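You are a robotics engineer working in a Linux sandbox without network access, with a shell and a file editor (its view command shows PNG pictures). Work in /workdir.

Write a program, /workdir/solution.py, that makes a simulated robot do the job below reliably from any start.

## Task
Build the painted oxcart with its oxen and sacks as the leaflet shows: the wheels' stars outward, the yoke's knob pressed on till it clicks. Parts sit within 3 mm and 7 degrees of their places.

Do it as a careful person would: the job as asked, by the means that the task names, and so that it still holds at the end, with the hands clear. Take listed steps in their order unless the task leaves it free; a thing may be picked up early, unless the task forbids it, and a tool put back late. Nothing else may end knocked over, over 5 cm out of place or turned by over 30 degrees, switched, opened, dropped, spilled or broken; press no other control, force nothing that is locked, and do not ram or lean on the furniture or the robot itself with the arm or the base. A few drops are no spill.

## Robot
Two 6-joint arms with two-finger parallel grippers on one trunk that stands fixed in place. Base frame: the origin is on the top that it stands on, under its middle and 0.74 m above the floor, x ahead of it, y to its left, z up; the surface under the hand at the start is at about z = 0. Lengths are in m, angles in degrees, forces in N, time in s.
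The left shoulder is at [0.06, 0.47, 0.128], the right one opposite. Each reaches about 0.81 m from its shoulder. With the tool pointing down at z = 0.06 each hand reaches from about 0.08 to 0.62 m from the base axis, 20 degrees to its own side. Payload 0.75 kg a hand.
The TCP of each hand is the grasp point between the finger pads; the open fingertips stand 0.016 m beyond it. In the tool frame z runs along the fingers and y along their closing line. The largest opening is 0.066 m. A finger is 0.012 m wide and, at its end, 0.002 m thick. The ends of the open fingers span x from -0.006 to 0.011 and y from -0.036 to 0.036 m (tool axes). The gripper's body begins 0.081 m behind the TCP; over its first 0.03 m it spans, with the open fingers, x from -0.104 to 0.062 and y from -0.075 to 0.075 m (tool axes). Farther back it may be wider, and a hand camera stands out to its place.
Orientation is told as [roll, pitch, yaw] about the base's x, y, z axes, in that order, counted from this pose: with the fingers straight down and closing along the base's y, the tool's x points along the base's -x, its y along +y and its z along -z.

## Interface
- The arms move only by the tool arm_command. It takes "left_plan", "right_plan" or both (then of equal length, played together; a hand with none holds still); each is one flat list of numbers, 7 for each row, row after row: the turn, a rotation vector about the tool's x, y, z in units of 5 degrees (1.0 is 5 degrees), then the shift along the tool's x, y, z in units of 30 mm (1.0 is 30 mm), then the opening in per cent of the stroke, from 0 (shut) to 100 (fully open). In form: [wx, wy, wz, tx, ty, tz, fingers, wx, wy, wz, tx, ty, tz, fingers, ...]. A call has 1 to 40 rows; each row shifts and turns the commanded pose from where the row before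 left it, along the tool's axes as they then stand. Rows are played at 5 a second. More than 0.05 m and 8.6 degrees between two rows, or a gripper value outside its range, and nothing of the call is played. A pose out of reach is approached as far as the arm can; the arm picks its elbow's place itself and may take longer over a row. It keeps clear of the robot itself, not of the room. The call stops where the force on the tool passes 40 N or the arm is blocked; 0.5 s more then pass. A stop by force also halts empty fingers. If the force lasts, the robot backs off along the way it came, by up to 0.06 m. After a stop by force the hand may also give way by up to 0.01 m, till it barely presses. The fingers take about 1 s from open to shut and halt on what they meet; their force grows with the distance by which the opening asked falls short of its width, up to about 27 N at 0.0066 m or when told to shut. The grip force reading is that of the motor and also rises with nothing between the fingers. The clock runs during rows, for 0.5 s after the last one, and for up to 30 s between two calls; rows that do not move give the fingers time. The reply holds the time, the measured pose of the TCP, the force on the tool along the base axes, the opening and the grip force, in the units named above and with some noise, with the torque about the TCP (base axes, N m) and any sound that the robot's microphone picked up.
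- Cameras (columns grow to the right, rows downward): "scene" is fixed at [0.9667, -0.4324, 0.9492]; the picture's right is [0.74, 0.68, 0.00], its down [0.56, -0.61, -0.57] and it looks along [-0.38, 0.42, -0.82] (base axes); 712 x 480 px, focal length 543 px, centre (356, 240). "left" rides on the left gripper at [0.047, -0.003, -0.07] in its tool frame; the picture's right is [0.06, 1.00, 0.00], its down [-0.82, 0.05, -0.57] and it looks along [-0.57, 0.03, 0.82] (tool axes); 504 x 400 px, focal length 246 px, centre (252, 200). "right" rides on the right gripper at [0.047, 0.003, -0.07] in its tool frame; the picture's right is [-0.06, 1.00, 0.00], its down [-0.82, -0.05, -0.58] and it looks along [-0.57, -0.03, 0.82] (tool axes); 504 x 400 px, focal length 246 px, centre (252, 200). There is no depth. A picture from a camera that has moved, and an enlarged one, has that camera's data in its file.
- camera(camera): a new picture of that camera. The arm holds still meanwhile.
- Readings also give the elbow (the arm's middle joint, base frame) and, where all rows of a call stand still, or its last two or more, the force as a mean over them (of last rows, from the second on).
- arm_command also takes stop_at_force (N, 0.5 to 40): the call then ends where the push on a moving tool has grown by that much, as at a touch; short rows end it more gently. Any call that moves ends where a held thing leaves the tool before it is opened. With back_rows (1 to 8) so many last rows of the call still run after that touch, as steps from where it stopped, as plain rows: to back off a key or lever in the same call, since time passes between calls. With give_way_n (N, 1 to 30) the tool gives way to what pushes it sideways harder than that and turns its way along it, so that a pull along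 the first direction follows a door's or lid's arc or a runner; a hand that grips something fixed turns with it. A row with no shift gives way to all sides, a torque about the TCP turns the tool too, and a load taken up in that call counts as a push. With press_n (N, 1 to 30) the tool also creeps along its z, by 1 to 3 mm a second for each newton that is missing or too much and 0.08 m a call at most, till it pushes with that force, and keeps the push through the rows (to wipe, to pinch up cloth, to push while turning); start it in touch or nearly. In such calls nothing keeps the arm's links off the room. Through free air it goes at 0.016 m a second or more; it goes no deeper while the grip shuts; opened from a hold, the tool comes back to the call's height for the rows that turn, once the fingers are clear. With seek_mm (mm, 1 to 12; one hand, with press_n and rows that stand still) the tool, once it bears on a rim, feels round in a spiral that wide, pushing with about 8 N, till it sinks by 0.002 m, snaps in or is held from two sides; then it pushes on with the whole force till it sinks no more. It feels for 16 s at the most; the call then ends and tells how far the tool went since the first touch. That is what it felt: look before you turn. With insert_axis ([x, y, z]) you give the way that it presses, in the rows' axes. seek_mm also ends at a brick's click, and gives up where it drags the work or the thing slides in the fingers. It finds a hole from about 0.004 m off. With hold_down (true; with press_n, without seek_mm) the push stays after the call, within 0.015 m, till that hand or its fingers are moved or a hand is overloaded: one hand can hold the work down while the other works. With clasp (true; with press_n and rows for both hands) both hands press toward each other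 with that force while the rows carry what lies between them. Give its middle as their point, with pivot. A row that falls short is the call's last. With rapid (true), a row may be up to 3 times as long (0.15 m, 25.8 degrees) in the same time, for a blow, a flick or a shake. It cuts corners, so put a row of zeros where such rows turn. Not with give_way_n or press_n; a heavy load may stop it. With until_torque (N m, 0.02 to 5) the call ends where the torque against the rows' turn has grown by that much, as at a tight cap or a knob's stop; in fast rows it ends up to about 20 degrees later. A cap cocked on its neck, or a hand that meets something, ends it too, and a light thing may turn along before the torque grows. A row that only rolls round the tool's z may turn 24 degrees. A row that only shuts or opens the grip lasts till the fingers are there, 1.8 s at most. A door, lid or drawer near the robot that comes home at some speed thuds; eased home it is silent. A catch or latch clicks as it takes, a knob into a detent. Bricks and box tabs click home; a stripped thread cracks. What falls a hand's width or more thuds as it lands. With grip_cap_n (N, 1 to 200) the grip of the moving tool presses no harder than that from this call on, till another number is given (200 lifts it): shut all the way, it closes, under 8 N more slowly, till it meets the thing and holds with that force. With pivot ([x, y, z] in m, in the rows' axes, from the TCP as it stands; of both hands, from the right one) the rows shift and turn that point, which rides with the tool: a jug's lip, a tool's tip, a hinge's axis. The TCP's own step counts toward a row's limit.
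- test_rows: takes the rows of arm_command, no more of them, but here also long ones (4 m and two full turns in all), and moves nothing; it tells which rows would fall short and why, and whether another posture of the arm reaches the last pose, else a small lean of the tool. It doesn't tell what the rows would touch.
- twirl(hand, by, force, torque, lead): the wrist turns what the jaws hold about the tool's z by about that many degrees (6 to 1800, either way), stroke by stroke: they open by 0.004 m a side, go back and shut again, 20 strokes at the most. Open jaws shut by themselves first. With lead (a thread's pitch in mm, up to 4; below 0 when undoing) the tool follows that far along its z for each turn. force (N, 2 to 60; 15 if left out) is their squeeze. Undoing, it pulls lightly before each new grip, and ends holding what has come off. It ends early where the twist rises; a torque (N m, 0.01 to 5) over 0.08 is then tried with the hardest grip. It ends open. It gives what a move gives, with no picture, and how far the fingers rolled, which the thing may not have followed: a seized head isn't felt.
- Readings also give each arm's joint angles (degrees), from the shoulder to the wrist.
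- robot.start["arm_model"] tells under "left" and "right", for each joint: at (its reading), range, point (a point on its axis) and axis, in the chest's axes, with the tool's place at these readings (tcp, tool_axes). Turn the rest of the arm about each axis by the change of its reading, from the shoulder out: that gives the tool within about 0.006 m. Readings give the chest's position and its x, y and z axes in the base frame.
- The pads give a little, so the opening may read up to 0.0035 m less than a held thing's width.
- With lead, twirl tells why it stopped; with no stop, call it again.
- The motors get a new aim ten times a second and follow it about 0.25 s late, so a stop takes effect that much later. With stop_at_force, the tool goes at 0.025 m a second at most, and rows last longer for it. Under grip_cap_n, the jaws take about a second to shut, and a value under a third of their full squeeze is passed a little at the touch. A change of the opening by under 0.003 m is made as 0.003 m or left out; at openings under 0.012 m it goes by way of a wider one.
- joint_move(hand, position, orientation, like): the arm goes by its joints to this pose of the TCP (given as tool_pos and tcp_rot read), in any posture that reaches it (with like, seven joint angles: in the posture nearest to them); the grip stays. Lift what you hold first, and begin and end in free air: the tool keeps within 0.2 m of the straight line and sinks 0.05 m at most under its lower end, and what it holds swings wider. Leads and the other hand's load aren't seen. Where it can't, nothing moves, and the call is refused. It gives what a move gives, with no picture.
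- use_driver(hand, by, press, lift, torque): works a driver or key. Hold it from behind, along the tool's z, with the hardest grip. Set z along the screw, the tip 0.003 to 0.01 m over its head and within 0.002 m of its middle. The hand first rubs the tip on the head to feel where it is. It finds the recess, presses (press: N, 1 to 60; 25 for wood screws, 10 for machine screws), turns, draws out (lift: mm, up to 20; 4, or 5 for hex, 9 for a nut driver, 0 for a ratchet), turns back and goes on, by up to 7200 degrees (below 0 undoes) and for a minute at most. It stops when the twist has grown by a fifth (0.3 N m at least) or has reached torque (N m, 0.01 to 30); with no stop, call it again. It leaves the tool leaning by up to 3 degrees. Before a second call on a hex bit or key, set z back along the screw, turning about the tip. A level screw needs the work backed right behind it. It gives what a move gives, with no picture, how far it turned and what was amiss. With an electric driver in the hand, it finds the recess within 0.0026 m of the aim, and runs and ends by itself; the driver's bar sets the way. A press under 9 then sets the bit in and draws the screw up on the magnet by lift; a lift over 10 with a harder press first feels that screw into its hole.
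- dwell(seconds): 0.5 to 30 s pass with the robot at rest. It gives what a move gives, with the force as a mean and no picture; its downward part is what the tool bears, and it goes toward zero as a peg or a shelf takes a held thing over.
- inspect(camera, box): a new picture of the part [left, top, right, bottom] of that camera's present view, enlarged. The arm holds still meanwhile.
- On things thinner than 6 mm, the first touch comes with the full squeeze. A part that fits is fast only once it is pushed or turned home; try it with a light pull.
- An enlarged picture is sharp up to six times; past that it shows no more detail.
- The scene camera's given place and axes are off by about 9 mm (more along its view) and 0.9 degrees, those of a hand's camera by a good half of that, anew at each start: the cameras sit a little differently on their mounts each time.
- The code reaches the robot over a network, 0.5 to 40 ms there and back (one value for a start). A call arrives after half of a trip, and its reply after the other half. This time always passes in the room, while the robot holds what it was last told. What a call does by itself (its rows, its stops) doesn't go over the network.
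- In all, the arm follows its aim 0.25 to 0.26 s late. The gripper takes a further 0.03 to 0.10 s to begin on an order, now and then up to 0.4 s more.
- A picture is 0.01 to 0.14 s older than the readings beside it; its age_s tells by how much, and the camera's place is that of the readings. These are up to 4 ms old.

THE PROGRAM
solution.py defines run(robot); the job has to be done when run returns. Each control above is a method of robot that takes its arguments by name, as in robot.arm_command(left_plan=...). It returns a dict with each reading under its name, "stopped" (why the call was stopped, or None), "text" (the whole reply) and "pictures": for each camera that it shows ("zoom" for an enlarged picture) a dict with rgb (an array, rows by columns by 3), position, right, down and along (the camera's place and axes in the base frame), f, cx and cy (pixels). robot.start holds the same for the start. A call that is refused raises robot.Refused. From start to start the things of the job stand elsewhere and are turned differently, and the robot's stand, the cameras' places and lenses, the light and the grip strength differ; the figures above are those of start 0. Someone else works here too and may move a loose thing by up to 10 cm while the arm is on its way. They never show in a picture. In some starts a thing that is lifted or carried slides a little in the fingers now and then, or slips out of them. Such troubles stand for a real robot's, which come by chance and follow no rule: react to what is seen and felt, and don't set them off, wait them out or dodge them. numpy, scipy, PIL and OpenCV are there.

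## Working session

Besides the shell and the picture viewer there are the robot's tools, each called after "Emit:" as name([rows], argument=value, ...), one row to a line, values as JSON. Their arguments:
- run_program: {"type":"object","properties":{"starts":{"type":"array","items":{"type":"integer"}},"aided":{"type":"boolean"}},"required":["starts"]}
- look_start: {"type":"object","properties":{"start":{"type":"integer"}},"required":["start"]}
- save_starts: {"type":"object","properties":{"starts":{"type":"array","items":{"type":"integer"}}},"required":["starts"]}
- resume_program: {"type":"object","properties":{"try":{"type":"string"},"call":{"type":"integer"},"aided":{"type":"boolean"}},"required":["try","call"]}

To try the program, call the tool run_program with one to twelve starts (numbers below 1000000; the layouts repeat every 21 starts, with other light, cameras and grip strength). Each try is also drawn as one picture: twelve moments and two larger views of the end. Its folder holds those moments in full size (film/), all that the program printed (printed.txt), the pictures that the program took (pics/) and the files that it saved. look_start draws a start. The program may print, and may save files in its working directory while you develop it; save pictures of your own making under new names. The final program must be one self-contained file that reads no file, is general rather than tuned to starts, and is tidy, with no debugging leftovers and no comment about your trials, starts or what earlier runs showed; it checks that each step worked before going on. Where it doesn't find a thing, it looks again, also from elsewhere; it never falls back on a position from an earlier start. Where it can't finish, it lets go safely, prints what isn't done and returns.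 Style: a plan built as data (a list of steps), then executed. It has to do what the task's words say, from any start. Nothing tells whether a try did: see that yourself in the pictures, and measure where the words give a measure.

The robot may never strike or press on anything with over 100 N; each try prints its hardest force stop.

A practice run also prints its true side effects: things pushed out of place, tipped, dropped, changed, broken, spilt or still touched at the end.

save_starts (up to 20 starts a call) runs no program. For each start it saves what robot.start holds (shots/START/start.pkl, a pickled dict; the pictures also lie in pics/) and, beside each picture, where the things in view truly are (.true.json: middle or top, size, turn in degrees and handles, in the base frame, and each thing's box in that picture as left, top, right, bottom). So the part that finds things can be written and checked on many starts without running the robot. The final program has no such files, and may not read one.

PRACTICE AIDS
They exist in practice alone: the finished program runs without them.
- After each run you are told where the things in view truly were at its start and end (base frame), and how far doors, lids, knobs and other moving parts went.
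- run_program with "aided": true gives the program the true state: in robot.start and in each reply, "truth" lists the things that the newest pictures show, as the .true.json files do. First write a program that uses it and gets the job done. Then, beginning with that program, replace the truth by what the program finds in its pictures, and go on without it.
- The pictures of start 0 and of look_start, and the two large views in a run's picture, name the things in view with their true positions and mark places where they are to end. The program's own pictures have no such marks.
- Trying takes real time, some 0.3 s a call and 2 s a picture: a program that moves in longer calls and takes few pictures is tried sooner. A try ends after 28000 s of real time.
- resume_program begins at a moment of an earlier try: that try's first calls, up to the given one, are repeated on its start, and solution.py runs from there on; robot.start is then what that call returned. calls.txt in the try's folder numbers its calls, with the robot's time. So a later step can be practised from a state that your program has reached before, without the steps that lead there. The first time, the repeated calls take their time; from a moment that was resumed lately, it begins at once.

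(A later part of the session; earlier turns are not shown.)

Emit:
run_program(starts=[0,1,2,3,4,5,6,7,8,9,10,11], aided=true)

```text
start 0: the program ran to its end; ended at 92 s after 69 calls; force stops 0; side effects: none; picture: runs/012_start0/film.png
truly, at the start (base frame, m): oxcart bed middle [0.479, 0.026, 0.056], turned 89.0 degrees; oxcart wheel middle [0.415, -0.359, 0.061], turned -89.0 degrees; linchpin middle [0.392, -0.241, 0.025], turned 144.0 degrees; grooved stake middle [0.52, -0.295, 0.045], turned 90.0 degrees; grooved stake middle [0.52, -0.235, 0.045], turned 90.0 degrees; cart side middle [0.415, -0.285, 0.034], turned -180.0 degrees; cart gate middle [0.375, -0.185, 0.04], turned 90.0 degrees; toy coffee sack middle [0.535, -0.181, 0.044], turned 7.0 degrees; white ox middle [0.651, -0.147, 0.05], turned 1.0 degrees; oxcart wheel middle [0.427, 0.467, 0.061], turned -91.0 degrees; linchpin middle [0.413, 0.316, 0.025], turned 91.0 degrees; grooved stake middle [0.528, 0.398, 0.045], turned 87.0 degrees; grooved stake middle [0.525, 0.338, 0.045], turned 87.0 degrees; cart side middle [0.423, 0.394, 0.034], turned 177.0 degrees; cart gate middle [0.377, 0.296, 0.04], turned 87.0 degrees; toy coffee sack middle [0.417, 0.157, 0.023], turned -178.0 degrees
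truly, at the end (base frame, m): oxcart bed middle [0.479, 0.026, 0.056], turned 89.0 degrees; oxcart wheel middle [0.415, -0.359, 0.061], turned -89.0 degrees; linchpin middle [0.392, -0.241, 0.025], turned 144.0 degrees; grooved stake middle [0.52, -0.295, 0.045], turned 90.0 degrees; grooved stake middle [0.52, -0.235, 0.045], turned 90.0 degrees; cart side middle [0.415, -0.285, 0.034], turned -180.0 degrees; cart gate middle [0.375, -0.185, 0.04], turned 90.0 degrees; toy coffee sack middle [0.535, -0.181, 0.044], turned 7.0 degrees; white ox middle [0.651, -0.147, 0.05], turned 1.0 degrees; oxcart wheel middle [0.427, 0.467, 0.061], turned -91.0 degrees; linchpin middle [0.413, 0.316, 0.025], turned 91.0 degrees; grooved stake middle [0.528, 0.398, 0.045], turned 87.0 degrees; grooved stake middle [0.525, 0.338, 0.045], turned 87.0 degrees; cart side middle [0.423, 0.394, 0.034], turned 177.0 degrees; cart gate middle [0.377, 0.296, 0.04], turned 87.0 degrees; toy coffee sack middle [0.417, 0.157, 0.023], turned -178.0 degrees
lost [] 69 113

start 1: the program ran to its end; ended at 91 s after 70 calls; force stops 0; side effects: none; picture: runs/012_start1/film.png
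truly, at the start (base frame, m): oxcart bed middle [0.512, -0.006, 0.056], turned 88.0 degrees; oxcart wheel middle [0.417, -0.414, 0.061], turned -92.0 degrees; linchpin middle [0.434, -0.284, 0.025], turned 4.0 degrees; grooved stake middle [0.523, -0.353, 0.045], turned 89.0 degrees; grooved stake middle [0.524, -0.293, 0.045], turned 89.0 degrees; cart side middle [0.418, -0.341, 0.034], turned 179.0 degrees; cart gate middle [0.38, -0.24, 0.04], turned 89.0 degrees; toy coffee sack middle [0.456, -0.217, 0.044], turned -159.0 degrees; white ox middle [0.597, -0.219, 0.05], turned -57.0 degrees; oxcart wheel middle [0.422, 0.402, 0.061], turned -87.0 degrees; linchpin middle [0.485, 0.446, 0.015], turned -55.0 degrees; grooved stake middle [0.53, 0.342, 0.045], turned 92.0 degrees; grooved stake middle [0.532, 0.282, 0.045], turned 92.0 degrees; cart side middle [0.425, 0.328, 0.034], turned -178.0 degrees; cart gate middle [0.389, 0.227, 0.04], turned 92.0 degrees; toy coffee sack middle [0.476, 0.266, 0.044], turned 65.0 degrees
truly, at the end (base frame, m): oxcart bed middle [0.512, -0.006, 0.056], turned 88.0 degrees; oxcart wheel middle [0.417, -0.414, 0.061], turned -92.0 degrees; linchpin middle [0.434, -0.284, 0.025], turned 4.0 degrees; grooved stake middle [0.523, -0.353, 0.045], turned 89.0 degrees; grooved stake middle [0.524, -0.293, 0.045], turned 89.0 degrees; cart side middle [0.418, -0.341, 0.034], turned 179.0 degrees; cart gate middle [0.38, -0.24, 0.04], turned 89.0 degrees; toy coffee sack middle [0.456, -0.217, 0.044], turned -159.0 degrees; white ox middle [0.597, -0.219, 0.05], turned -57.0 degrees; oxcart wheel middle [0.422, 0.402, 0.061], turned -87.0 degrees; linchpin middle [0.485, 0.446, 0.015], turned -55.0 degrees; grooved stake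 middle [0.53, 0.342, 0.045], turned 92.0 degrees; grooved stake middle [0.532, 0.282, 0.045], turned 92.0 degrees; cart side middle [0.425, 0.328, 0.034], turned -178.0 degrees; cart gate middle [0.389, 0.227, 0.04], turned 92.0 degrees; toy coffee sack middle [0.476, 0.266, 0.044], turned 65.0 degrees
lost [] 70 114

start 2: the program ran to its end; ended at 94 s after 87 calls; force stops 0; side effects: none; picture: runs/012_start2/film.png
truly, at the start (base frame, m): oxcart bed middle [0.494, 0.015, 0.056], turned 87.0 degrees; oxcart wheel middle [0.395, -0.409, 0.061], turned -96.0 degrees; linchpin middle [0.546, -0.366, 0.025], turned -16.0 degrees; grooved stake middle [0.506, -0.358, 0.045], turned 83.0 degrees; grooved stake middle [0.513, -0.299, 0.045], turned 83.0 degrees; cart side middle [0.403, -0.336, 0.034], turned 173.0 degrees; cart gate middle [0.375, -0.232, 0.04], turned 83.0 degrees; toy coffee sack middle [0.502, -0.191, 0.044], turned 8.0 degrees; white ox middle [0.646, -0.209, 0.05], turned 176.0 degrees; oxcart wheel middle [0.416, 0.41, 0.061], turned -90.0 degrees; linchpin middle [0.486, 0.154, 0.015], turned 167.0 degrees; grooved stake middle [0.523, 0.35, 0.045], turned 92.0 degrees; grooved stake middle [0.525, 0.29, 0.045], turned 92.0 degrees; cart side middle [0.418, 0.336, 0.034], turned -178.0 degrees; cart gate middle [0.381, 0.235, 0.04], turned 92.0 degrees; toy coffee sack middle [0.655, 0.294, 0.044], turned 142.0 degrees
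truly, at the end (base frame, m): oxcart bed middle [0.494, 0.015, 0.056], turned 87.0 degrees; oxcart wheel middle [0.395, -0.409, 0.061], turned -96.0 degrees; linchpin middle [0.546, -0.366, 0.025], turned -16.0 degrees; grooved stake middle [0.506, -0.358, 0.045], turned 83.0 degrees; grooved stake middle [0.513, -0.299, 0.045], turned 83.0 degrees; cart side middle [0.403, -0.336, 0.034], turned 173.0 degrees; cart gate middle [0.375, -0.232, 0.04], turned 83.0 degrees; toy coffee sack middle [0.502, -0.191, 0.044], turned 8.0 degrees; white ox middle [0.646, -0.209, 0.05], turned 176.0 degrees; oxcart wheel middle [0.416, 0.41, 0.061], turned -90.0 degrees; linchpin middle [0.486, 0.154, 0.015], turned 167.0 degrees; grooved stake middle [0.523, 0.35, 0.045], turned 92.0 degrees; grooved stake middle [0.525, 0.29, 0.045], turned 92.0 degrees; cart side middle [0.418, 0.336, 0.034], turned -178.0 degrees; cart gate middle [0.381, 0.235, 0.04], turned 92.0 degrees; toy coffee sack middle [0.655, 0.294, 0.044], turned 142.0 degrees
lost [] 87 135

start 3: the program ran to its end; ended at 107 s after 107 calls; force stops 0; side effects: none; picture: runs/012_start3/film.png
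truly, at the start (base frame, m): oxcart bed middle [0.505, -0.018, 0.056], turned 91.0 degrees; oxcart wheel middle [0.415, -0.408, 0.061], turned -91.0 degrees; linchpin middle [0.339, -0.376, 0.015], turned 36.0 degrees; grooved stake middle [0.52, -0.345, 0.045], turned 90.0 degrees; grooved stake middle [0.52, -0.285, 0.045], turned 90.0 degrees; cart side middle [0.415, -0.335, 0.034], turned -180.0 degrees; cart gate middle [0.375, -0.235, 0.04], turned 90.0 degrees; toy coffee sack middle [0.469, -0.178, 0.044], turned 6.0 degrees; white ox middle [0.569, -0.187, 0.05], turned -130.0 degrees; oxcart wheel middle [0.434, 0.414, 0.061], turned -92.0 degrees; linchpin middle [0.451, 0.23, 0.025], turned -103.0 degrees; grooved stake middle [0.535, 0.345, 0.045], turned 87.0 degrees; grooved stake middle [0.532, 0.285, 0.045], turned 87.0 degrees; cart side middle [0.43, 0.341, 0.034], turned 177.0 degrees; cart gate middle [0.384, 0.243, 0.04], turned 87.0 degrees; toy coffee sack middle [0.612, 0.288, 0.044], turned -93.0 degrees
truly, at the end (base frame, m): oxcart bed middle [0.505, -0.018, 0.056], turned 91.0 degrees; oxcart wheel middle [0.415, -0.408, 0.061], turned -91.0 degrees; linchpin middle [0.339, -0.376, 0.015], turned 36.0 degrees; grooved stake middle [0.52, -0.345, 0.045], turned 90.0 degrees; grooved stake middle [0.52, -0.285, 0.045], turned 90.0 degrees; cart side middle [0.415, -0.335, 0.034], turned -180.0 degrees; cart gate middle [0.375, -0.235, 0.04], turned 90.0 degrees; toy coffee sack middle [0.469, -0.178, 0.044], turned 6.0 degrees; white ox middle [0.569, -0.187, 0.05], turned -130.0 degrees; oxcart wheel middle [0.434, 0.414, 0.061], turned -92.0 degrees; linchpin middle [0.451, 0.23, 0.025], turned -103.0 degrees; grooved stake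 middle [0.535, 0.345, 0.045], turned 87.0 degrees; grooved stake middle [0.532, 0.285, 0.045], turned 87.0 degrees; cart side middle [0.43, 0.341, 0.034], turned 177.0 degrees; cart gate middle [0.384, 0.243, 0.04], turned 87.0 degrees; toy coffee sack middle [0.612, 0.288, 0.044], turned -93.0 degrees
lost [] 107 148

start 4: the program ran to its end; ended at 97 s after 73 calls; force stops 0; side effects: none; picture: runs/012_start4/film.png
truly, at the start (base frame, m): oxcart bed middle [0.476, 0.036, 0.056], turned 87.0 degrees; oxcart wheel middle [0.399, -0.365, 0.061], turned -88.0 degrees; linchpin middle [0.337, -0.318, 0.025], turned -94.0 degrees; grooved stake middle [0.5, -0.296, 0.045], turned 93.0 degrees; grooved stake middle [0.497, -0.236, 0.045], turned 93.0 degrees; cart side middle [0.395, -0.291, 0.034], turned -177.0 degrees; cart gate middle [0.35, -0.194, 0.04], turned 93.0 degrees; toy coffee sack middle [0.436, -0.209, 0.044], turned 37.0 degrees; white ox middle [0.573, -0.159, 0.05], turned -169.0 degrees; oxcart wheel middle [0.408, 0.457, 0.061], turned -83.0 degrees; linchpin middle [0.635, 0.279, 0.025], turned -167.0 degrees; grooved stake middle [0.521, 0.407, 0.045], turned 97.0 degrees; grooved stake middle [0.528, 0.348, 0.045], turned 97.0 degrees; cart side middle [0.418, 0.384, 0.034], turned -173.0 degrees; cart gate middle [0.39, 0.28, 0.04], turned 97.0 degrees; toy coffee sack middle [0.464, 0.317, 0.044], turned 94.0 degrees
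truly, at the end (base frame, m): oxcart bed middle [0.476, 0.036, 0.056], turned 87.0 degrees; oxcart wheel middle [0.399, -0.365, 0.061], turned -88.0 degrees; linchpin middle [0.337, -0.318, 0.025], turned -94.0 degrees; grooved stake middle [0.5, -0.296, 0.045], turned 93.0 degrees; grooved stake middle [0.497, -0.236, 0.045], turned 93.0 degrees; cart side middle [0.395, -0.291, 0.034], turned -177.0 degrees; cart gate middle [0.35, -0.194, 0.04], turned 93.0 degrees; toy coffee sack middle [0.436, -0.209, 0.044], turned 37.0 degrees; white ox middle [0.573, -0.159, 0.05], turned -169.0 degrees; oxcart wheel middle [0.408, 0.457, 0.061], turned -83.0 degrees; linchpin middle [0.635, 0.279, 0.025], turned -167.0 degrees; grooved stake middle [0.521, 0.407, 0.045], turned 97.0 degrees; grooved stake middle [0.528, 0.348, 0.045], turned 97.0 degrees; cart side middle [0.418, 0.384, 0.034], turned -173.0 degrees; cart gate middle [0.39, 0.28, 0.04], turned 97.0 degrees; toy coffee sack middle [0.464, 0.317, 0.044], turned 94.0 degrees
lost [] 73 125

start 5: the program ran to its end; ended at 107 s after 74 calls; force stops 0; side effects: none; picture: runs/012_start5/film.png
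truly, at the start (base frame, m): oxcart bed middle [0.478, 0.02, 0.056], turned -96.0 degrees; oxcart wheel middle [0.351, -0.388, 0.061], turned -101.0 degrees; linchpin middle [0.436, -0.377, 0.025], turned 76.0 degrees; grooved stake middle [0.464, -0.341, 0.045], turned 81.0 degrees; grooved stake middle [0.474, -0.282, 0.045], turned 81.0 degrees; cart side middle [0.362, -0.315, 0.034], turned 171.0 degrees; cart gate middle [0.338, -0.21, 0.04], turned 81.0 degrees; toy coffee sack middle [0.425, -0.209, 0.044], turned 131.0 degrees; white ox middle [0.529, -0.181, 0.05], turned -158.0 degrees; oxcart wheel middle [0.415, 0.409, 0.061], turned -90.0 degrees; linchpin middle [0.602, 0.414, 0.025], turned 118.0 degrees; grooved stake middle [0.52, 0.345, 0.045], turned 90.0 degrees; grooved stake middle [0.52, 0.285, 0.045], turned 90.0 degrees; cart side middle [0.415, 0.335, 0.034], turned -180.0 degrees; cart gate middle [0.375, 0.235, 0.04], turned 90.0 degrees; toy coffee sack middle [0.499, 0.185, 0.044], turned 67.0 degrees
truly, at the end (base frame, m): oxcart bed middle [0.478, 0.02, 0.056], turned -96.0 degrees; oxcart wheel middle [0.351, -0.388, 0.061], turned -101.0 degrees; linchpin middle [0.436, -0.377, 0.025], turned 76.0 degrees; grooved stake middle [0.464, -0.341, 0.045], turned 81.0 degrees; grooved stake middle [0.474, -0.282, 0.045], turned 81.0 degrees; cart side middle [0.362, -0.315, 0.034], turned 171.0 degrees; cart gate middle [0.338, -0.21, 0.04], turned 81.0 degrees; toy coffee sack middle [0.425, -0.209, 0.044], turned 131.0 degrees; white ox middle [0.529, -0.181, 0.05], turned -158.0 degrees; oxcart wheel middle [0.415, 0.409, 0.061], turned -90.0 degrees; linchpin middle [0.602, 0.414, 0.025], turned 118.0 degrees; grooved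 stake middle [0.52, 0.345, 0.045], turned 90.0 degrees; grooved stake middle [0.52, 0.285, 0.045], turned 90.0 degrees; cart side middle [0.415, 0.335, 0.034], turned -180.0 degrees; cart gate middle [0.375, 0.235, 0.04], turned 90.0 degrees; toy coffee sack middle [0.499, 0.185, 0.044], turned 67.0 degrees
lost [] 74 132

start 6: the program ran to its end; ended at 96 s after 80 calls; force stops 0; side effects: none; picture: runs/012_start6/film.png
truly, at the start (base frame, m): oxcart bed middle [0.497, 0.018, 0.056], turned 91.0 degrees; oxcart wheel middle [0.415, -0.409, 0.061], turned -91.0 degrees; linchpin middle [0.557, -0.342, 0.025], turned 54.0 degrees; grooved stake middle [0.52, -0.345, 0.045], turned 90.0 degrees; grooved stake middle [0.52, -0.285, 0.045], turned 90.0 degrees; cart side middle [0.415, -0.335, 0.034], turned -180.0 degrees; cart gate middle [0.375, -0.235, 0.04], turned 90.0 degrees; toy coffee sack middle [0.474, -0.189, 0.044], turned 87.0 degrees; white ox middle [0.598, -0.174, 0.05], turned 143.0 degrees; oxcart wheel middle [0.436, 0.409, 0.061], turned -92.0 degrees; linchpin middle [0.65, 0.408, 0.025], turned -76.0 degrees; grooved stake middle [0.539, 0.344, 0.045], turned 89.0 degrees; grooved stake middle [0.538, 0.284, 0.045], turned 89.0 degrees; cart side middle [0.434, 0.336, 0.034], turned 179.0 degrees; cart gate middle [0.393, 0.236, 0.04], turned 89.0 degrees; toy coffee sack middle [0.594, 0.397, 0.044], turned 84.0 degrees
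truly, at the end (base frame, m): oxcart bed middle [0.497, 0.018, 0.056], turned 91.0 degrees; oxcart wheel middle [0.415, -0.409, 0.061], turned -91.0 degrees; linchpin middle [0.557, -0.342, 0.025], turned 54.0 degrees; grooved stake middle [0.52, -0.345, 0.045], turned 90.0 degrees; grooved stake middle [0.52, -0.285, 0.045], turned 90.0 degrees; cart side middle [0.415, -0.335, 0.034], turned -180.0 degrees; cart gate middle [0.375, -0.235, 0.04], turned 90.0 degrees; toy coffee sack middle [0.474, -0.189, 0.044], turned 87.0 degrees; white ox middle [0.598, -0.174, 0.05], turned 143.0 degrees; oxcart wheel middle [0.436, 0.409, 0.061], turned -92.0 degrees; linchpin middle [0.65, 0.408, 0.025], turned -76.0 degrees; grooved stake middle [0.539, 0.344, 0.045], turned 89.0 degrees; grooved stake middle [0.538, 0.284, 0.045], turned 89.0 degrees; cart side middle [0.434, 0.336, 0.034], turned 179.0 degrees; cart gate middle [0.393, 0.236, 0.04], turned 89.0 degrees; toy coffee sack middle [0.594, 0.397, 0.044], turned 84.0 degrees
lost [] 80 129

start 7: the program ran to its end; ended at 98 s after 70 calls; force stops 0; side effects: none; picture: runs/012_start7/film.png
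truly, at the start (base frame, m): oxcart bed middle [0.489, 0.018, 0.056], turned 88.0 degrees; oxcart wheel middle [0.411, -0.419, 0.061], turned -87.0 degrees; linchpin middle [0.543, -0.338, 0.025], turned 61.0 degrees; grooved stake middle [0.512, -0.349, 0.045], turned 93.0 degrees; grooved stake middle [0.509, -0.29, 0.045], turned 93.0 degrees; cart side middle [0.407, -0.345, 0.034], turned -177.0 degrees; cart gate middle [0.361, -0.248, 0.04], turned 93.0 degrees; toy coffee sack middle [0.427, -0.207, 0.044], turned -43.0 degrees; white ox middle [0.609, -0.178, 0.05], turned -166.0 degrees; oxcart wheel middle [0.407, 0.387, 0.061], turned -85.0 degrees; linchpin middle [0.612, 0.387, 0.025], turned -145.0 degrees; grooved stake middle [0.519, 0.337, 0.045], turned 97.0 degrees; grooved stake middle [0.526, 0.278, 0.045], turned 97.0 degrees; cart side middle [0.416, 0.314, 0.034], turned -173.0 degrees; cart gate middle [0.389, 0.21, 0.04], turned 97.0 degrees; toy coffee sack middle [0.626, 0.292, 0.044], turned 18.0 degrees
truly, at the end (base frame, m): oxcart bed middle [0.489, 0.018, 0.056], turned 88.0 degrees; oxcart wheel middle [0.411, -0.419, 0.061], turned -87.0 degrees; linchpin middle [0.543, -0.338, 0.025], turned 61.0 degrees; grooved stake middle [0.512, -0.349, 0.045], turned 93.0 degrees; grooved stake middle [0.509, -0.29, 0.045], turned 93.0 degrees; cart side middle [0.407, -0.345, 0.034], turned -177.0 degrees; cart gate middle [0.361, -0.248, 0.04], turned 93.0 degrees; toy coffee sack middle [0.427, -0.207, 0.044], turned -43.0 degrees; white ox middle [0.609, -0.178, 0.05], turned -166.0 degrees; oxcart wheel middle [0.407, 0.387, 0.061], turned -85.0 degrees; linchpin middle [0.612, 0.387, 0.025], turned -145.0 degrees; grooved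 stake middle [0.519, 0.337, 0.045], turned 97.0 degrees; grooved stake middle [0.526, 0.278, 0.045], turned 97.0 degrees; cart side middle [0.416, 0.314, 0.034], turned -173.0 degrees; cart gate middle [0.389, 0.21, 0.04], turned 97.0 degrees; toy coffee sack middle [0.626, 0.292, 0.044], turned 18.0 degrees
lost [] 70 123

start 8: the program ran to its end; ended at 122 s after 99 calls; force stops 0; side effects: none; picture: runs/012_start8/film.png
truly, at the start (base frame, m): oxcart bed middle [0.435, 0.067, 0.056], turned -91.0 degrees; oxcart wheel middle [0.368, -0.356, 0.061], turned -93.0 degrees; grooved stake middle [0.473, -0.292, 0.045], turned 90.0 degrees; grooved stake middle [0.472, -0.232, 0.045], turned 90.0 degrees; cart side middle [0.368, -0.283, 0.034], turned -180.0 degrees; cart gate middle [0.327, -0.183, 0.04], turned 90.0 degrees; toy coffee sack middle [0.408, -0.211, 0.044], turned 103.0 degrees; white ox middle [0.504, -0.117, 0.05], turned 31.0 degrees; oxcart wheel middle [0.364, 0.459, 0.061], turned -87.0 degrees; linchpin middle [0.415, 0.495, 0.015], turned -20.0 degrees; grooved stake middle [0.47, 0.397, 0.045], turned 91.0 degrees; grooved stake middle [0.471, 0.337, 0.045], turned 91.0 degrees; cart side middle [0.365, 0.385, 0.034], turned -179.0 degrees; cart gate middle [0.327, 0.285, 0.04], turned 91.0 degrees; toy coffee sack middle [0.419, 0.215, 0.044], turned -59.0 degrees; black ox middle [0.541, 0.263, 0.05], turned 91.0 degrees
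truly, at the end (base frame, m): oxcart bed middle [0.435, 0.067, 0.056], turned -91.0 degrees; oxcart wheel middle [0.368, -0.356, 0.061], turned -93.0 degrees; linchpin middle [0.456, -0.323, 0.025], turned 123.0 degrees; grooved stake middle [0.473, -0.292, 0.045], turned 90.0 degrees; grooved stake middle [0.472, -0.232, 0.045], turned 90.0 degrees; cart side middle [0.368, -0.283, 0.034], turned -180.0 degrees; cart gate middle [0.327, -0.183, 0.04], turned 90.0 degrees; toy coffee sack middle [0.408, -0.211, 0.044], turned 103.0 degrees; white ox middle [0.504, -0.117, 0.05], turned 31.0 degrees; oxcart wheel middle [0.364, 0.459, 0.061], turned -87.0 degrees; linchpin middle [0.415, 0.495, 0.015], turned -20.0 degrees; grooved stake middle [0.47, 0.397, 0.045], turned 91.0 degrees; grooved stake middle [0.471, 0.337, 0.045], turned 91.0 degrees; cart side middle [0.365, 0.385, 0.034], turned -179.0 degrees; cart gate middle [0.327, 0.285, 0.04], turned 91.0 degrees; toy coffee sack middle [0.419, 0.215, 0.044], turned -59.0 degrees
lost [] 99 157

start 9: the program ran to its end; ended at 104 s after 80 calls; force stops 0; side effects: none; picture: runs/012_start9/film.png
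truly, at the start (base frame, m): oxcart bed middle [0.532, -0.032, 0.056], turned 88.0 degrees; oxcart wheel middle [0.437, -0.399, 0.061], turned -95.0 degrees; linchpin middle [0.385, -0.358, 0.025], turned 88.0 degrees; grooved stake middle [0.547, -0.344, 0.045], turned 85.0 degrees; grooved stake middle [0.552, -0.284, 0.045], turned 85.0 degrees; cart side middle [0.443, -0.326, 0.034], turned 175.0 degrees; cart gate middle [0.411, -0.223, 0.04], turned 85.0 degrees; toy coffee sack middle [0.475, -0.246, 0.044], turned 118.0 degrees; white ox middle [0.655, -0.268, 0.05], turned -17.0 degrees; oxcart wheel middle [0.465, 0.409, 0.061], turned -88.0 degrees; linchpin middle [0.636, 0.408, 0.025], turned 84.0 degrees; grooved stake middle [0.57, 0.345, 0.045], turned 90.0 degrees; grooved stake middle [0.57, 0.285, 0.045], turned 90.0 degrees; cart side middle [0.465, 0.335, 0.034], turned -180.0 degrees; cart gate middle [0.425, 0.235, 0.04], turned 90.0 degrees; toy coffee sack middle [0.499, 0.209, 0.044], turned 128.0 degrees
truly, at the end (base frame, m): oxcart bed middle [0.57, 0.044, 0.056], turned 86.0 degrees; oxcart wheel middle [0.437, -0.399, 0.061], turned -95.0 degrees; linchpin middle [0.385, -0.358, 0.025], turned 88.0 degrees; grooved stake middle [0.547, -0.344, 0.045], turned 85.0 degrees; grooved stake middle [0.552, -0.284, 0.045], turned 85.0 degrees; cart side middle [0.443, -0.326, 0.034], turned 175.0 degrees; cart gate middle [0.411, -0.223, 0.04], turned 85.0 degrees; toy coffee sack middle [0.475, -0.246, 0.044], turned 118.0 degrees; white ox middle [0.655, -0.268, 0.05], turned -17.0 degrees; oxcart wheel middle [0.465, 0.409, 0.061], turned -88.0 degrees; linchpin middle [0.636, 0.408, 0.025], turned 84.0 degrees; grooved stake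 middle [0.57, 0.345, 0.045], turned 90.0 degrees; grooved stake middle [0.57, 0.285, 0.045], turned 90.0 degrees; cart side middle [0.465, 0.335, 0.034], turned -180.0 degrees; cart gate middle [0.425, 0.235, 0.04], turned 90.0 degrees; toy coffee sack middle [0.499, 0.209, 0.044], turned 128.0 degrees
lost [] 80 134

start 10: the program ran to its end; ended at 92 s after 76 calls; force stops 0; side effects: none; picture: runs/012_start10/film.png
truly, at the start (base frame, m): oxcart bed middle [0.498, -0.014, 0.056], turned 93.0 degrees; oxcart wheel middle [0.39, -0.385, 0.061], turned -99.0 degrees; linchpin middle [0.477, -0.283, 0.025], turned 109.0 degrees; grooved stake middle [0.503, -0.339, 0.045], turned 81.0 degrees; grooved stake middle [0.513, -0.279, 0.045], turned 81.0 degrees; cart side middle [0.401, -0.313, 0.034], turned 171.0 degrees; cart gate middle [0.377, -0.208, 0.04], turned 81.0 degrees; toy coffee sack middle [0.491, -0.165, 0.044], turned 16.0 degrees; white ox middle [0.609, -0.204, 0.05], turned -134.0 degrees; oxcart wheel middle [0.41, 0.383, 0.061], turned -91.0 degrees; linchpin middle [0.58, 0.414, 0.025], turned -127.0 degrees; grooved stake middle [0.517, 0.322, 0.045], turned 91.0 degrees; grooved stake middle [0.518, 0.262, 0.045], turned 91.0 degrees; cart side middle [0.412, 0.31, 0.034], turned -179.0 degrees; cart gate middle [0.374, 0.209, 0.04], turned 91.0 degrees; toy coffee sack middle [0.638, 0.381, 0.044], turned 4.0 degrees
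truly, at the end (base frame, m): oxcart bed middle [0.498, -0.014, 0.056], turned 93.0 degrees; oxcart wheel middle [0.39, -0.385, 0.061], turned -99.0 degrees; linchpin middle [0.477, -0.283, 0.025], turned 109.0 degrees; grooved stake middle [0.503, -0.339, 0.045], turned 81.0 degrees; grooved stake middle [0.513, -0.279, 0.045], turned 81.0 degrees; cart side middle [0.401, -0.313, 0.034], turned 171.0 degrees; cart gate middle [0.377, -0.208, 0.04], turned 81.0 degrees; toy coffee sack middle [0.491, -0.165, 0.044], turned 16.0 degrees; white ox middle [0.609, -0.204, 0.05], turned -134.0 degrees; oxcart wheel middle [0.41, 0.383, 0.061], turned -91.0 degrees; linchpin middle [0.58, 0.414, 0.025], turned -127.0 degrees; grooved stake middle [0.517, 0.322, 0.045], turned 91.0 degrees; grooved stake middle [0.518, 0.262, 0.045], turned 91.0 degrees; cart side middle [0.412, 0.31, 0.034], turned -179.0 degrees; cart gate middle [0.374, 0.209, 0.04], turned 91.0 degrees; toy coffee sack middle [0.638, 0.381, 0.044], turned 4.0 degrees
lost [] 76 124

start 11: the program ran to its end; ended at 88 s after 69 calls; force stops 0; side effects: none; picture: runs/012_start11/film.png
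truly, at the start (base frame, m): oxcart bed middle [0.553, 0.109, 0.056], turned 92.0 degrees; oxcart wheel middle [0.465, -0.309, 0.061], turned -90.0 degrees; linchpin middle [0.386, -0.221, 0.015], turned 179.0 degrees; grooved stake middle [0.57, -0.245, 0.045], turned 90.0 degrees; grooved stake middle [0.57, -0.185, 0.045], turned 90.0 degrees; cart side middle [0.465, -0.235, 0.034], turned -180.0 degrees; cart gate middle [0.425, -0.135, 0.04], turned 90.0 degrees; toy coffee sack middle [0.566, -0.07, 0.044], turned 127.0 degrees; white ox middle [0.689, -0.103, 0.05], turned 178.0 degrees; oxcart wheel middle [0.473, 0.488, 0.061], turned -86.0 degrees; linchpin middle [0.468, 0.317, 0.025], turned -99.0 degrees; grooved stake middle [0.581, 0.43, 0.045], turned 93.0 degrees; grooved stake middle [0.584, 0.37, 0.045], turned 93.0 degrees; cart side middle [0.477, 0.415, 0.034], turned -177.0 degrees; cart gate middle [0.442, 0.313, 0.04], turned 93.0 degrees; toy coffee sack middle [0.494, 0.25, 0.044], turned -89.0 degrees
truly, at the end (base frame, m): oxcart bed middle [0.553, 0.109, 0.056], turned 92.0 degrees; oxcart wheel middle [0.465, -0.309, 0.061], turned -90.0 degrees; linchpin middle [0.386, -0.221, 0.015], turned 179.0 degrees; grooved stake middle [0.57, -0.245, 0.045], turned 90.0 degrees; grooved stake middle [0.57, -0.185, 0.045], turned 90.0 degrees; cart side middle [0.465, -0.235, 0.034], turned -180.0 degrees; cart gate middle [0.425, -0.135, 0.04], turned 90.0 degrees; toy coffee sack middle [0.566, -0.07, 0.044], turned 127.0 degrees; white ox middle [0.689, -0.103, 0.05], turned 178.0 degrees; oxcart wheel middle [0.473, 0.488, 0.061], turned -86.0 degrees; linchpin middle [0.468, 0.317, 0.025], turned -99.0 degrees; grooved stake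 middle [0.581, 0.43, 0.045], turned 93.0 degrees; grooved stake middle [0.584, 0.37, 0.045], turned 93.0 degrees; cart side middle [0.477, 0.415, 0.034], turned -177.0 degrees; cart gate middle [0.442, 0.313, 0.04], turned 93.0 degrees; toy coffee sack middle [0.494, 0.25, 0.044], turned -89.0 degrees
lost [] 69 114
```

Emit:
run_program(starts=[12,13,14,15,16,17,18,19], aided=true)

```text
start 12: the program ran to its end; ended at 93 s after 75 calls; force stops 0; side effects: none; picture: runs/013_start12/film.png
truly, at the start (base frame, m): oxcart bed middle [0.498, 0.082, 0.056], turned 92.0 degrees; oxcart wheel middle [0.391, -0.352, 0.061], turned -95.0 degrees; linchpin middle [0.496, -0.356, 0.027], turned 86.0 degrees; grooved stake middle [0.501, -0.296, 0.045], turned 86.0 degrees; grooved stake middle [0.505, -0.237, 0.045], turned 86.0 degrees; cart side middle [0.397, -0.279, 0.034], turned 176.0 degrees; cart gate middle [0.364, -0.176, 0.04], turned 86.0 degrees; toy coffee sack middle [0.445, -0.202, 0.044], turned 72.0 degrees; white ox middle [0.583, -0.137, 0.05], turned -9.0 degrees; oxcart wheel middle [0.387, 0.455, 0.061], turned -76.0 degrees; linchpin middle [0.585, 0.499, 0.025], turned -118.0 degrees; grooved stake middle [0.504, 0.419, 0.045], turned 104.0 degrees; grooved stake middle [0.518, 0.361, 0.045], turned 104.0 degrees; cart side middle [0.404, 0.384, 0.034], turned -166.0 degrees; cart gate middle [0.389, 0.277, 0.04], turned 104.0 degrees; toy coffee sack middle [0.532, 0.192, 0.025], turned -56.0 degrees
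truly, at the end (base frame, m): oxcart bed middle [0.498, 0.082, 0.056], turned 92.0 degrees; oxcart wheel middle [0.391, -0.352, 0.061], turned -95.0 degrees; linchpin middle [0.496, -0.356, 0.027], turned 86.0 degrees; grooved stake middle [0.501, -0.296, 0.045], turned 86.0 degrees; grooved stake middle [0.505, -0.237, 0.045], turned 86.0 degrees; cart side middle [0.397, -0.279, 0.034], turned 176.0 degrees; cart gate middle [0.364, -0.176, 0.04], turned 86.0 degrees; toy coffee sack middle [0.445, -0.202, 0.044], turned 72.0 degrees; white ox middle [0.583, -0.137, 0.05], turned -9.0 degrees; oxcart wheel middle [0.387, 0.455, 0.061], turned -76.0 degrees; linchpin middle [0.585, 0.499, 0.025], turned -118.0 degrees; grooved stake middle [0.504, 0.419, 0.045], turned 104.0 degrees; grooved stake middle [0.518, 0.361, 0.045], turned 104.0 degrees; cart side middle [0.404, 0.384, 0.034], turned -166.0 degrees; cart gate middle [0.389, 0.277, 0.04], turned 104.0 degrees; toy coffee sack middle [0.532, 0.192, 0.025], turned -56.0 degrees
lost [] 75 114

start 13: the program ran to its end; ended at 90 s after 70 calls; force stops 0; side effects: none; picture: runs/013_start13/film.png
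truly, at the start (base frame, m): oxcart bed middle [0.525, 0.039, 0.056], turned -108.0 degrees; oxcart wheel middle [0.465, -0.359, 0.061], turned -91.0 degrees; linchpin middle [0.617, -0.285, 0.025], turned -136.0 degrees; grooved stake middle [0.57, -0.295, 0.045], turned 90.0 degrees; grooved stake middle [0.57, -0.235, 0.045], turned 90.0 degrees; cart side middle [0.465, -0.285, 0.034], turned -180.0 degrees; cart gate middle [0.425, -0.185, 0.04], turned 90.0 degrees; toy coffee sack middle [0.484, -0.217, 0.044], turned -137.0 degrees; white ox middle [0.662, -0.189, 0.05], turned -87.0 degrees; oxcart wheel middle [0.465, 0.459, 0.061], turned -92.0 degrees; linchpin middle [0.481, 0.207, 0.015], turned 156.0 degrees; grooved stake middle [0.57, 0.395, 0.045], turned 90.0 degrees; grooved stake middle [0.57, 0.335, 0.045], turned 90.0 degrees; cart side middle [0.465, 0.385, 0.034], turned 180.0 degrees; cart gate middle [0.425, 0.285, 0.04], turned 90.0 degrees; toy coffee sack middle [0.64, 0.44, 0.044], turned -69.0 degrees
truly, at the end (base frame, m): oxcart bed middle [0.525, 0.039, 0.056], turned -108.0 degrees; oxcart wheel middle [0.465, -0.359, 0.061], turned -91.0 degrees; linchpin middle [0.617, -0.285, 0.025], turned -136.0 degrees; grooved stake middle [0.57, -0.295, 0.045], turned 90.0 degrees; grooved stake middle [0.57, -0.235, 0.045], turned 90.0 degrees; cart side middle [0.465, -0.285, 0.034], turned -180.0 degrees; cart gate middle [0.425, -0.185, 0.04], turned 90.0 degrees; toy coffee sack middle [0.484, -0.217, 0.044], turned -137.0 degrees; white ox middle [0.662, -0.189, 0.05], turned -87.0 degrees; oxcart wheel middle [0.465, 0.459, 0.061], turned -92.0 degrees; linchpin middle [0.481, 0.207, 0.015], turned 156.0 degrees; grooved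 stake middle [0.57, 0.395, 0.045], turned 90.0 degrees; grooved stake middle [0.57, 0.335, 0.045], turned 90.0 degrees; cart side middle [0.465, 0.385, 0.034], turned 180.0 degrees; cart gate middle [0.425, 0.285, 0.04], turned 90.0 degrees; toy coffee sack middle [0.64, 0.44, 0.044], turned -69.0 degrees
lost [] 70 109

start 14: the program ran to its end; ended at 106 s after 69 calls; force stops 0; side effects: none; picture: runs/013_start14/film.png
truly, at the start (base frame, m): oxcart bed middle [0.471, -0.019, 0.056], turned -79.0 degrees; oxcart wheel middle [0.402, -0.409, 0.061], turned -93.0 degrees; linchpin middle [0.558, -0.393, 0.025], turned -52.0 degrees; grooved stake middle [0.508, -0.347, 0.045], turned 89.0 degrees; grooved stake middle [0.508, -0.287, 0.045], turned 89.0 degrees; cart side middle [0.403, -0.335, 0.034], turned 179.0 degrees; cart gate middle [0.364, -0.235, 0.04], turned 89.0 degrees; toy coffee sack middle [0.439, -0.231, 0.044], turned 89.0 degrees; white ox middle [0.55, -0.198, 0.05], turned -82.0 degrees; oxcart wheel middle [0.412, 0.414, 0.061], turned -88.0 degrees; linchpin middle [0.402, 0.259, 0.025], turned -109.0 degrees; grooved stake middle [0.518, 0.352, 0.045], turned 91.0 degrees; grooved stake middle [0.518, 0.292, 0.045], turned 91.0 degrees; cart side middle [0.413, 0.341, 0.034], turned -179.0 degrees; cart gate middle [0.374, 0.24, 0.04], turned 91.0 degrees; toy coffee sack middle [0.478, 0.243, 0.044], turned 84.0 degrees
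truly, at the end (base frame, m): oxcart bed middle [0.471, -0.019, 0.056], turned -79.0 degrees; oxcart wheel middle [0.402, -0.409, 0.061], turned -93.0 degrees; linchpin middle [0.558, -0.393, 0.025], turned -52.0 degrees; grooved stake middle [0.508, -0.347, 0.045], turned 89.0 degrees; grooved stake middle [0.508, -0.287, 0.045], turned 89.0 degrees; cart side middle [0.403, -0.335, 0.034], turned 179.0 degrees; cart gate middle [0.364, -0.235, 0.04], turned 89.0 degrees; toy coffee sack middle [0.439, -0.231, 0.044], turned 89.0 degrees; white ox middle [0.55, -0.198, 0.05], turned -82.0 degrees; oxcart wheel middle [0.412, 0.414, 0.061], turned -88.0 degrees; linchpin middle [0.402, 0.259, 0.025], turned -109.0 degrees; grooved stake middle [0.518, 0.352, 0.045], turned 91.0 degrees; grooved stake middle [0.518, 0.292, 0.045], turned 91.0 degrees; cart side middle [0.413, 0.341, 0.034], turned -179.0 degrees; cart gate middle [0.374, 0.24, 0.04], turned 91.0 degrees; toy coffee sack middle [0.478, 0.243, 0.044], turned 84.0 degrees
lost [] 69 124

start 15: the program ran to its end; ended at 109 s after 90 calls; force stops 0; side effects: none; picture: runs/013_start15/film.png
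truly, at the start (base frame, m): oxcart bed middle [0.494, 0.006, 0.056], turned 83.0 degrees; oxcart wheel middle [0.389, -0.397, 0.061], turned -98.0 degrees; grooved stake middle [0.502, -0.348, 0.045], turned 83.0 degrees; grooved stake middle [0.509, -0.288, 0.045], turned 83.0 degrees; cart side middle [0.399, -0.324, 0.034], turned 173.0 degrees; cart gate middle [0.372, -0.22, 0.04], turned 83.0 degrees; toy coffee sack middle [0.465, -0.213, 0.044], turned 92.0 degrees; white ox middle [0.628, -0.19, 0.05], turned 39.0 degrees; oxcart wheel middle [0.443, 0.398, 0.061], turned -90.0 degrees; grooved stake middle [0.548, 0.334, 0.045], turned 90.0 degrees; grooved stake middle [0.548, 0.274, 0.045], turned 90.0 degrees; cart side middle [0.443, 0.324, 0.034], turned 180.0 degrees; cart gate middle [0.403, 0.224, 0.04], turned 90.0 degrees; toy coffee sack middle [0.575, 0.21, 0.044], turned -14.0 degrees; black ox middle [0.641, 0.349, 0.05], turned 89.0 degrees; ox yoke middle [0.586, -0.416, 0.019], turned 124.0 degrees
truly, at the end (base frame, m): oxcart bed middle [0.494, 0.006, 0.056], turned 83.0 degrees; oxcart wheel middle [0.389, -0.397, 0.061], turned -98.0 degrees; linchpin middle [0.479, -0.306, 0.025], turned -92.0 degrees; grooved stake middle [0.502, -0.348, 0.045], turned 83.0 degrees; grooved stake middle [0.509, -0.288, 0.045], turned 83.0 degrees; cart side middle [0.399, -0.324, 0.034], turned 173.0 degrees; cart gate middle [0.372, -0.22, 0.04], turned 83.0 degrees; toy coffee sack middle [0.465, -0.213, 0.044], turned 92.0 degrees; white ox middle [0.628, -0.19, 0.05], turned 39.0 degrees; oxcart wheel middle [0.443, 0.398, 0.061], turned -90.0 degrees; linchpin middle [0.474, 0.437, 0.015], turned 43.0 degrees; grooved stake middle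 [0.548, 0.334, 0.045], turned 90.0 degrees; grooved stake middle [0.548, 0.274, 0.045], turned 90.0 degrees; cart side middle [0.443, 0.324, 0.034], turned 180.0 degrees; cart gate middle [0.403, 0.224, 0.04], turned 90.0 degrees; toy coffee sack middle [0.575, 0.21, 0.044], turned -14.0 degrees
lost [] 90 144

start 16: the program ran to its end; ended at 90 s after 69 calls; force stops 0; side effects: none; picture: runs/013_start16/film.png
truly, at the start (base frame, m): oxcart bed middle [0.547, -0.018, 0.056], turned 90.0 degrees; oxcart wheel middle [0.472, -0.418, 0.061], turned -83.0 degrees; linchpin middle [0.472, -0.284, 0.025], turned -23.0 degrees; grooved stake middle [0.566, -0.34, 0.045], turned 98.0 degrees; grooved stake middle [0.558, -0.281, 0.045], turned 98.0 degrees; cart side middle [0.461, -0.346, 0.034], turned -172.0 degrees; cart gate middle [0.407, -0.252, 0.04], turned 98.0 degrees; toy coffee sack middle [0.506, -0.23, 0.044], turned 12.0 degrees; white ox middle [0.604, -0.191, 0.05], turned -99.0 degrees; oxcart wheel middle [0.479, 0.388, 0.061], turned -86.0 degrees; linchpin middle [0.496, 0.246, 0.025], turned -88.0 degrees; grooved stake middle [0.587, 0.329, 0.045], turned 92.0 degrees; grooved stake middle [0.589, 0.269, 0.045], turned 92.0 degrees; cart side middle [0.482, 0.315, 0.034], turned -178.0 degrees; cart gate middle [0.446, 0.213, 0.04], turned 92.0 degrees; toy coffee sack middle [0.544, 0.165, 0.044], turned 146.0 degrees
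truly, at the end (base frame, m): oxcart bed middle [0.547, -0.018, 0.056], turned 90.0 degrees; oxcart wheel middle [0.472, -0.418, 0.061], turned -83.0 degrees; linchpin middle [0.472, -0.284, 0.025], turned -23.0 degrees; grooved stake middle [0.566, -0.34, 0.045], turned 98.0 degrees; grooved stake middle [0.558, -0.281, 0.045], turned 98.0 degrees; cart side middle [0.461, -0.346, 0.034], turned -172.0 degrees; cart gate middle [0.407, -0.252, 0.04], turned 98.0 degrees; toy coffee sack middle [0.506, -0.23, 0.044], turned 12.0 degrees; white ox middle [0.604, -0.191, 0.05], turned -99.0 degrees; oxcart wheel middle [0.479, 0.388, 0.061], turned -86.0 degrees; linchpin middle [0.496, 0.246, 0.025], turned -88.0 degrees; grooved stake middle [0.587, 0.329, 0.045], turned 92.0 degrees; grooved stake middle [0.589, 0.269, 0.045], turned 92.0 degrees; cart side middle [0.482, 0.315, 0.034], turned -178.0 degrees; cart gate middle [0.446, 0.213, 0.04], turned 92.0 degrees; toy coffee sack middle [0.544, 0.165, 0.044], turned 146.0 degrees
lost [] 69 111

start 17: the program ran to its end; ended at 101 s after 71 calls; force stops 0; side effects: none; picture: runs/013_start17/film.png
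truly, at the start (base frame, m): oxcart bed middle [0.503, 0.015, 0.056], turned 93.0 degrees; oxcart wheel middle [0.415, -0.409, 0.061], turned -92.0 degrees; linchpin middle [0.328, -0.315, 0.015], turned 62.0 degrees; grooved stake middle [0.52, -0.345, 0.045], turned 90.0 degrees; grooved stake middle [0.52, -0.285, 0.045], turned 90.0 degrees; cart side middle [0.415, -0.335, 0.034], turned -180.0 degrees; cart gate middle [0.375, -0.235, 0.04], turned 90.0 degrees; toy coffee sack middle [0.431, -0.271, 0.044], turned -161.0 degrees; white ox middle [0.613, -0.242, 0.05], turned 134.0 degrees; oxcart wheel middle [0.422, 0.415, 0.061], turned -90.0 degrees; linchpin middle [0.518, 0.38, 0.025], turned 91.0 degrees; grooved stake middle [0.526, 0.349, 0.045], turned 89.0 degrees; grooved stake middle [0.524, 0.289, 0.045], turned 89.0 degrees; cart side middle [0.42, 0.342, 0.034], turned 179.0 degrees; cart gate middle [0.378, 0.243, 0.04], turned 89.0 degrees; toy coffee sack middle [0.467, 0.175, 0.044], turned -109.0 degrees
truly, at the end (base frame, m): oxcart bed middle [0.503, 0.015, 0.056], turned 93.0 degrees; oxcart wheel middle [0.415, -0.409, 0.061], turned -92.0 degrees; linchpin middle [0.328, -0.315, 0.015], turned 62.0 degrees; grooved stake middle [0.52, -0.345, 0.045], turned 90.0 degrees; grooved stake middle [0.52, -0.285, 0.045], turned 90.0 degrees; cart side middle [0.415, -0.335, 0.034], turned -180.0 degrees; cart gate middle [0.375, -0.235, 0.04], turned 90.0 degrees; toy coffee sack middle [0.431, -0.271, 0.044], turned -161.0 degrees; white ox middle [0.613, -0.242, 0.05], turned 134.0 degrees; oxcart wheel middle [0.422, 0.415, 0.061], turned -90.0 degrees; linchpin middle [0.518, 0.38, 0.025], turned 91.0 degrees; grooved stake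 middle [0.526, 0.349, 0.045], turned 89.0 degrees; grooved stake middle [0.524, 0.289, 0.045], turned 89.0 degrees; cart side middle [0.42, 0.342, 0.034], turned 179.0 degrees; cart gate middle [0.378, 0.243, 0.04], turned 89.0 degrees; toy coffee sack middle [0.467, 0.175, 0.044], turned -109.0 degrees
lost [] 71 119

start 18: the program ran to its end; ended at 106 s after 114 calls; force stops 0; side effects: none; picture: runs/013_start18/film.png
truly, at the start (base frame, m): oxcart bed middle [0.494, -0.004, 0.056], turned 85.0 degrees; oxcart wheel middle [0.38, -0.408, 0.061], turned -95.0 degrees; linchpin middle [0.484, -0.381, 0.025], turned -86.0 degrees; grooved stake middle [0.489, -0.351, 0.045], turned 86.0 degrees; grooved stake middle [0.493, -0.292, 0.045], turned 86.0 degrees; cart side middle [0.385, -0.335, 0.034], turned 176.0 degrees; cart gate middle [0.352, -0.232, 0.04], turned 86.0 degrees; toy coffee sack middle [0.416, -0.175, 0.044], turned 35.0 degrees; white ox middle [0.582, -0.214, 0.05], turned -63.0 degrees; oxcart wheel middle [0.408, 0.398, 0.061], turned -91.0 degrees; linchpin middle [0.566, 0.375, 0.025], turned 19.0 degrees; grooved stake middle [0.515, 0.337, 0.045], turned 92.0 degrees; grooved stake middle [0.516, 0.277, 0.045], turned 92.0 degrees; cart side middle [0.41, 0.324, 0.034], turned -178.0 degrees; cart gate middle [0.373, 0.223, 0.04], turned 92.0 degrees; toy coffee sack middle [0.618, 0.31, 0.044], turned 72.0 degrees
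truly, at the end (base frame, m): oxcart bed middle [0.494, -0.004, 0.056], turned 85.0 degrees; oxcart wheel middle [0.38, -0.408, 0.061], turned -95.0 degrees; linchpin middle [0.484, -0.381, 0.025], turned -86.0 degrees; grooved stake middle [0.489, -0.351, 0.045], turned 86.0 degrees; grooved stake middle [0.493, -0.292, 0.045], turned 86.0 degrees; cart side middle [0.385, -0.335, 0.034], turned 176.0 degrees; cart gate middle [0.352, -0.232, 0.04], turned 86.0 degrees; toy coffee sack middle [0.416, -0.175, 0.044], turned 35.0 degrees; white ox middle [0.582, -0.214, 0.05], turned -63.0 degrees; oxcart wheel middle [0.408, 0.398, 0.061], turned -91.0 degrees; linchpin middle [0.566, 0.375, 0.025], turned 19.0 degrees; grooved stake middle [0.515, 0.337, 0.045], turned 92.0 degrees; grooved stake middle [0.516, 0.277, 0.045], turned 92.0 degrees; cart side middle [0.41, 0.324, 0.034], turned -178.0 degrees; cart gate middle [0.373, 0.223, 0.04], turned 92.0 degrees; toy coffee sack middle [0.618, 0.31, 0.044], turned 72.0 degrees
lost [] 114 163

start 19: the program ran to its end; ended at 102 s after 77 calls; force stops 0; side effects: none; picture: runs/013_start19/film.png
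truly, at the start (base frame, m): oxcart bed middle [0.543, 0.062, 0.056], turned 84.0 degrees; oxcart wheel middle [0.461, -0.357, 0.061], turned -89.0 degrees; linchpin middle [0.566, -0.356, 0.027], turned 89.0 degrees; grooved stake middle [0.568, -0.296, 0.045], turned 89.0 degrees; grooved stake middle [0.569, -0.236, 0.045], turned 89.0 degrees; cart side middle [0.463, -0.284, 0.034], turned 179.0 degrees; cart gate middle [0.425, -0.183, 0.04], turned 89.0 degrees; toy coffee sack middle [0.583, -0.152, 0.044], turned -101.0 degrees; white ox middle [0.693, -0.129, 0.05], turned -10.0 degrees; oxcart wheel middle [0.458, 0.465, 0.061], turned -90.0 degrees; linchpin middle [0.529, 0.474, 0.025], turned 1.0 degrees; grooved stake middle [0.564, 0.403, 0.045], turned 91.0 degrees; grooved stake middle [0.565, 0.343, 0.045], turned 91.0 degrees; cart side middle [0.459, 0.391, 0.034], turned -179.0 degrees; cart gate middle [0.42, 0.291, 0.04], turned 91.0 degrees; toy coffee sack middle [0.649, 0.486, 0.044], turned 96.0 degrees
truly, at the end (base frame, m): oxcart bed middle [0.543, 0.062, 0.056], turned 84.0 degrees; oxcart wheel middle [0.461, -0.357, 0.061], turned -89.0 degrees; linchpin middle [0.566, -0.356, 0.027], turned 89.0 degrees; grooved stake middle [0.568, -0.296, 0.045], turned 89.0 degrees; grooved stake middle [0.569, -0.236, 0.045], turned 89.0 degrees; cart side middle [0.463, -0.284, 0.034], turned 179.0 degrees; cart gate middle [0.425, -0.183, 0.04], turned 89.0 degrees; toy coffee sack middle [0.583, -0.152, 0.044], turned -101.0 degrees; white ox middle [0.693, -0.129, 0.05], turned -10.0 degrees; oxcart wheel middle [0.458, 0.465, 0.061], turned -90.0 degrees; linchpin middle [0.529, 0.474, 0.025], turned 1.0 degrees; grooved stake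 middle [0.564, 0.403, 0.045], turned 91.0 degrees; grooved stake middle [0.565, 0.343, 0.045], turned 91.0 degrees; cart side middle [0.459, 0.391, 0.034], turned -179.0 degrees; cart gate middle [0.42, 0.291, 0.04], turned 91.0 degrees; toy coffee sack middle [0.649, 0.486, 0.044], turned 96.0 degrees
lost [] 77 127
```

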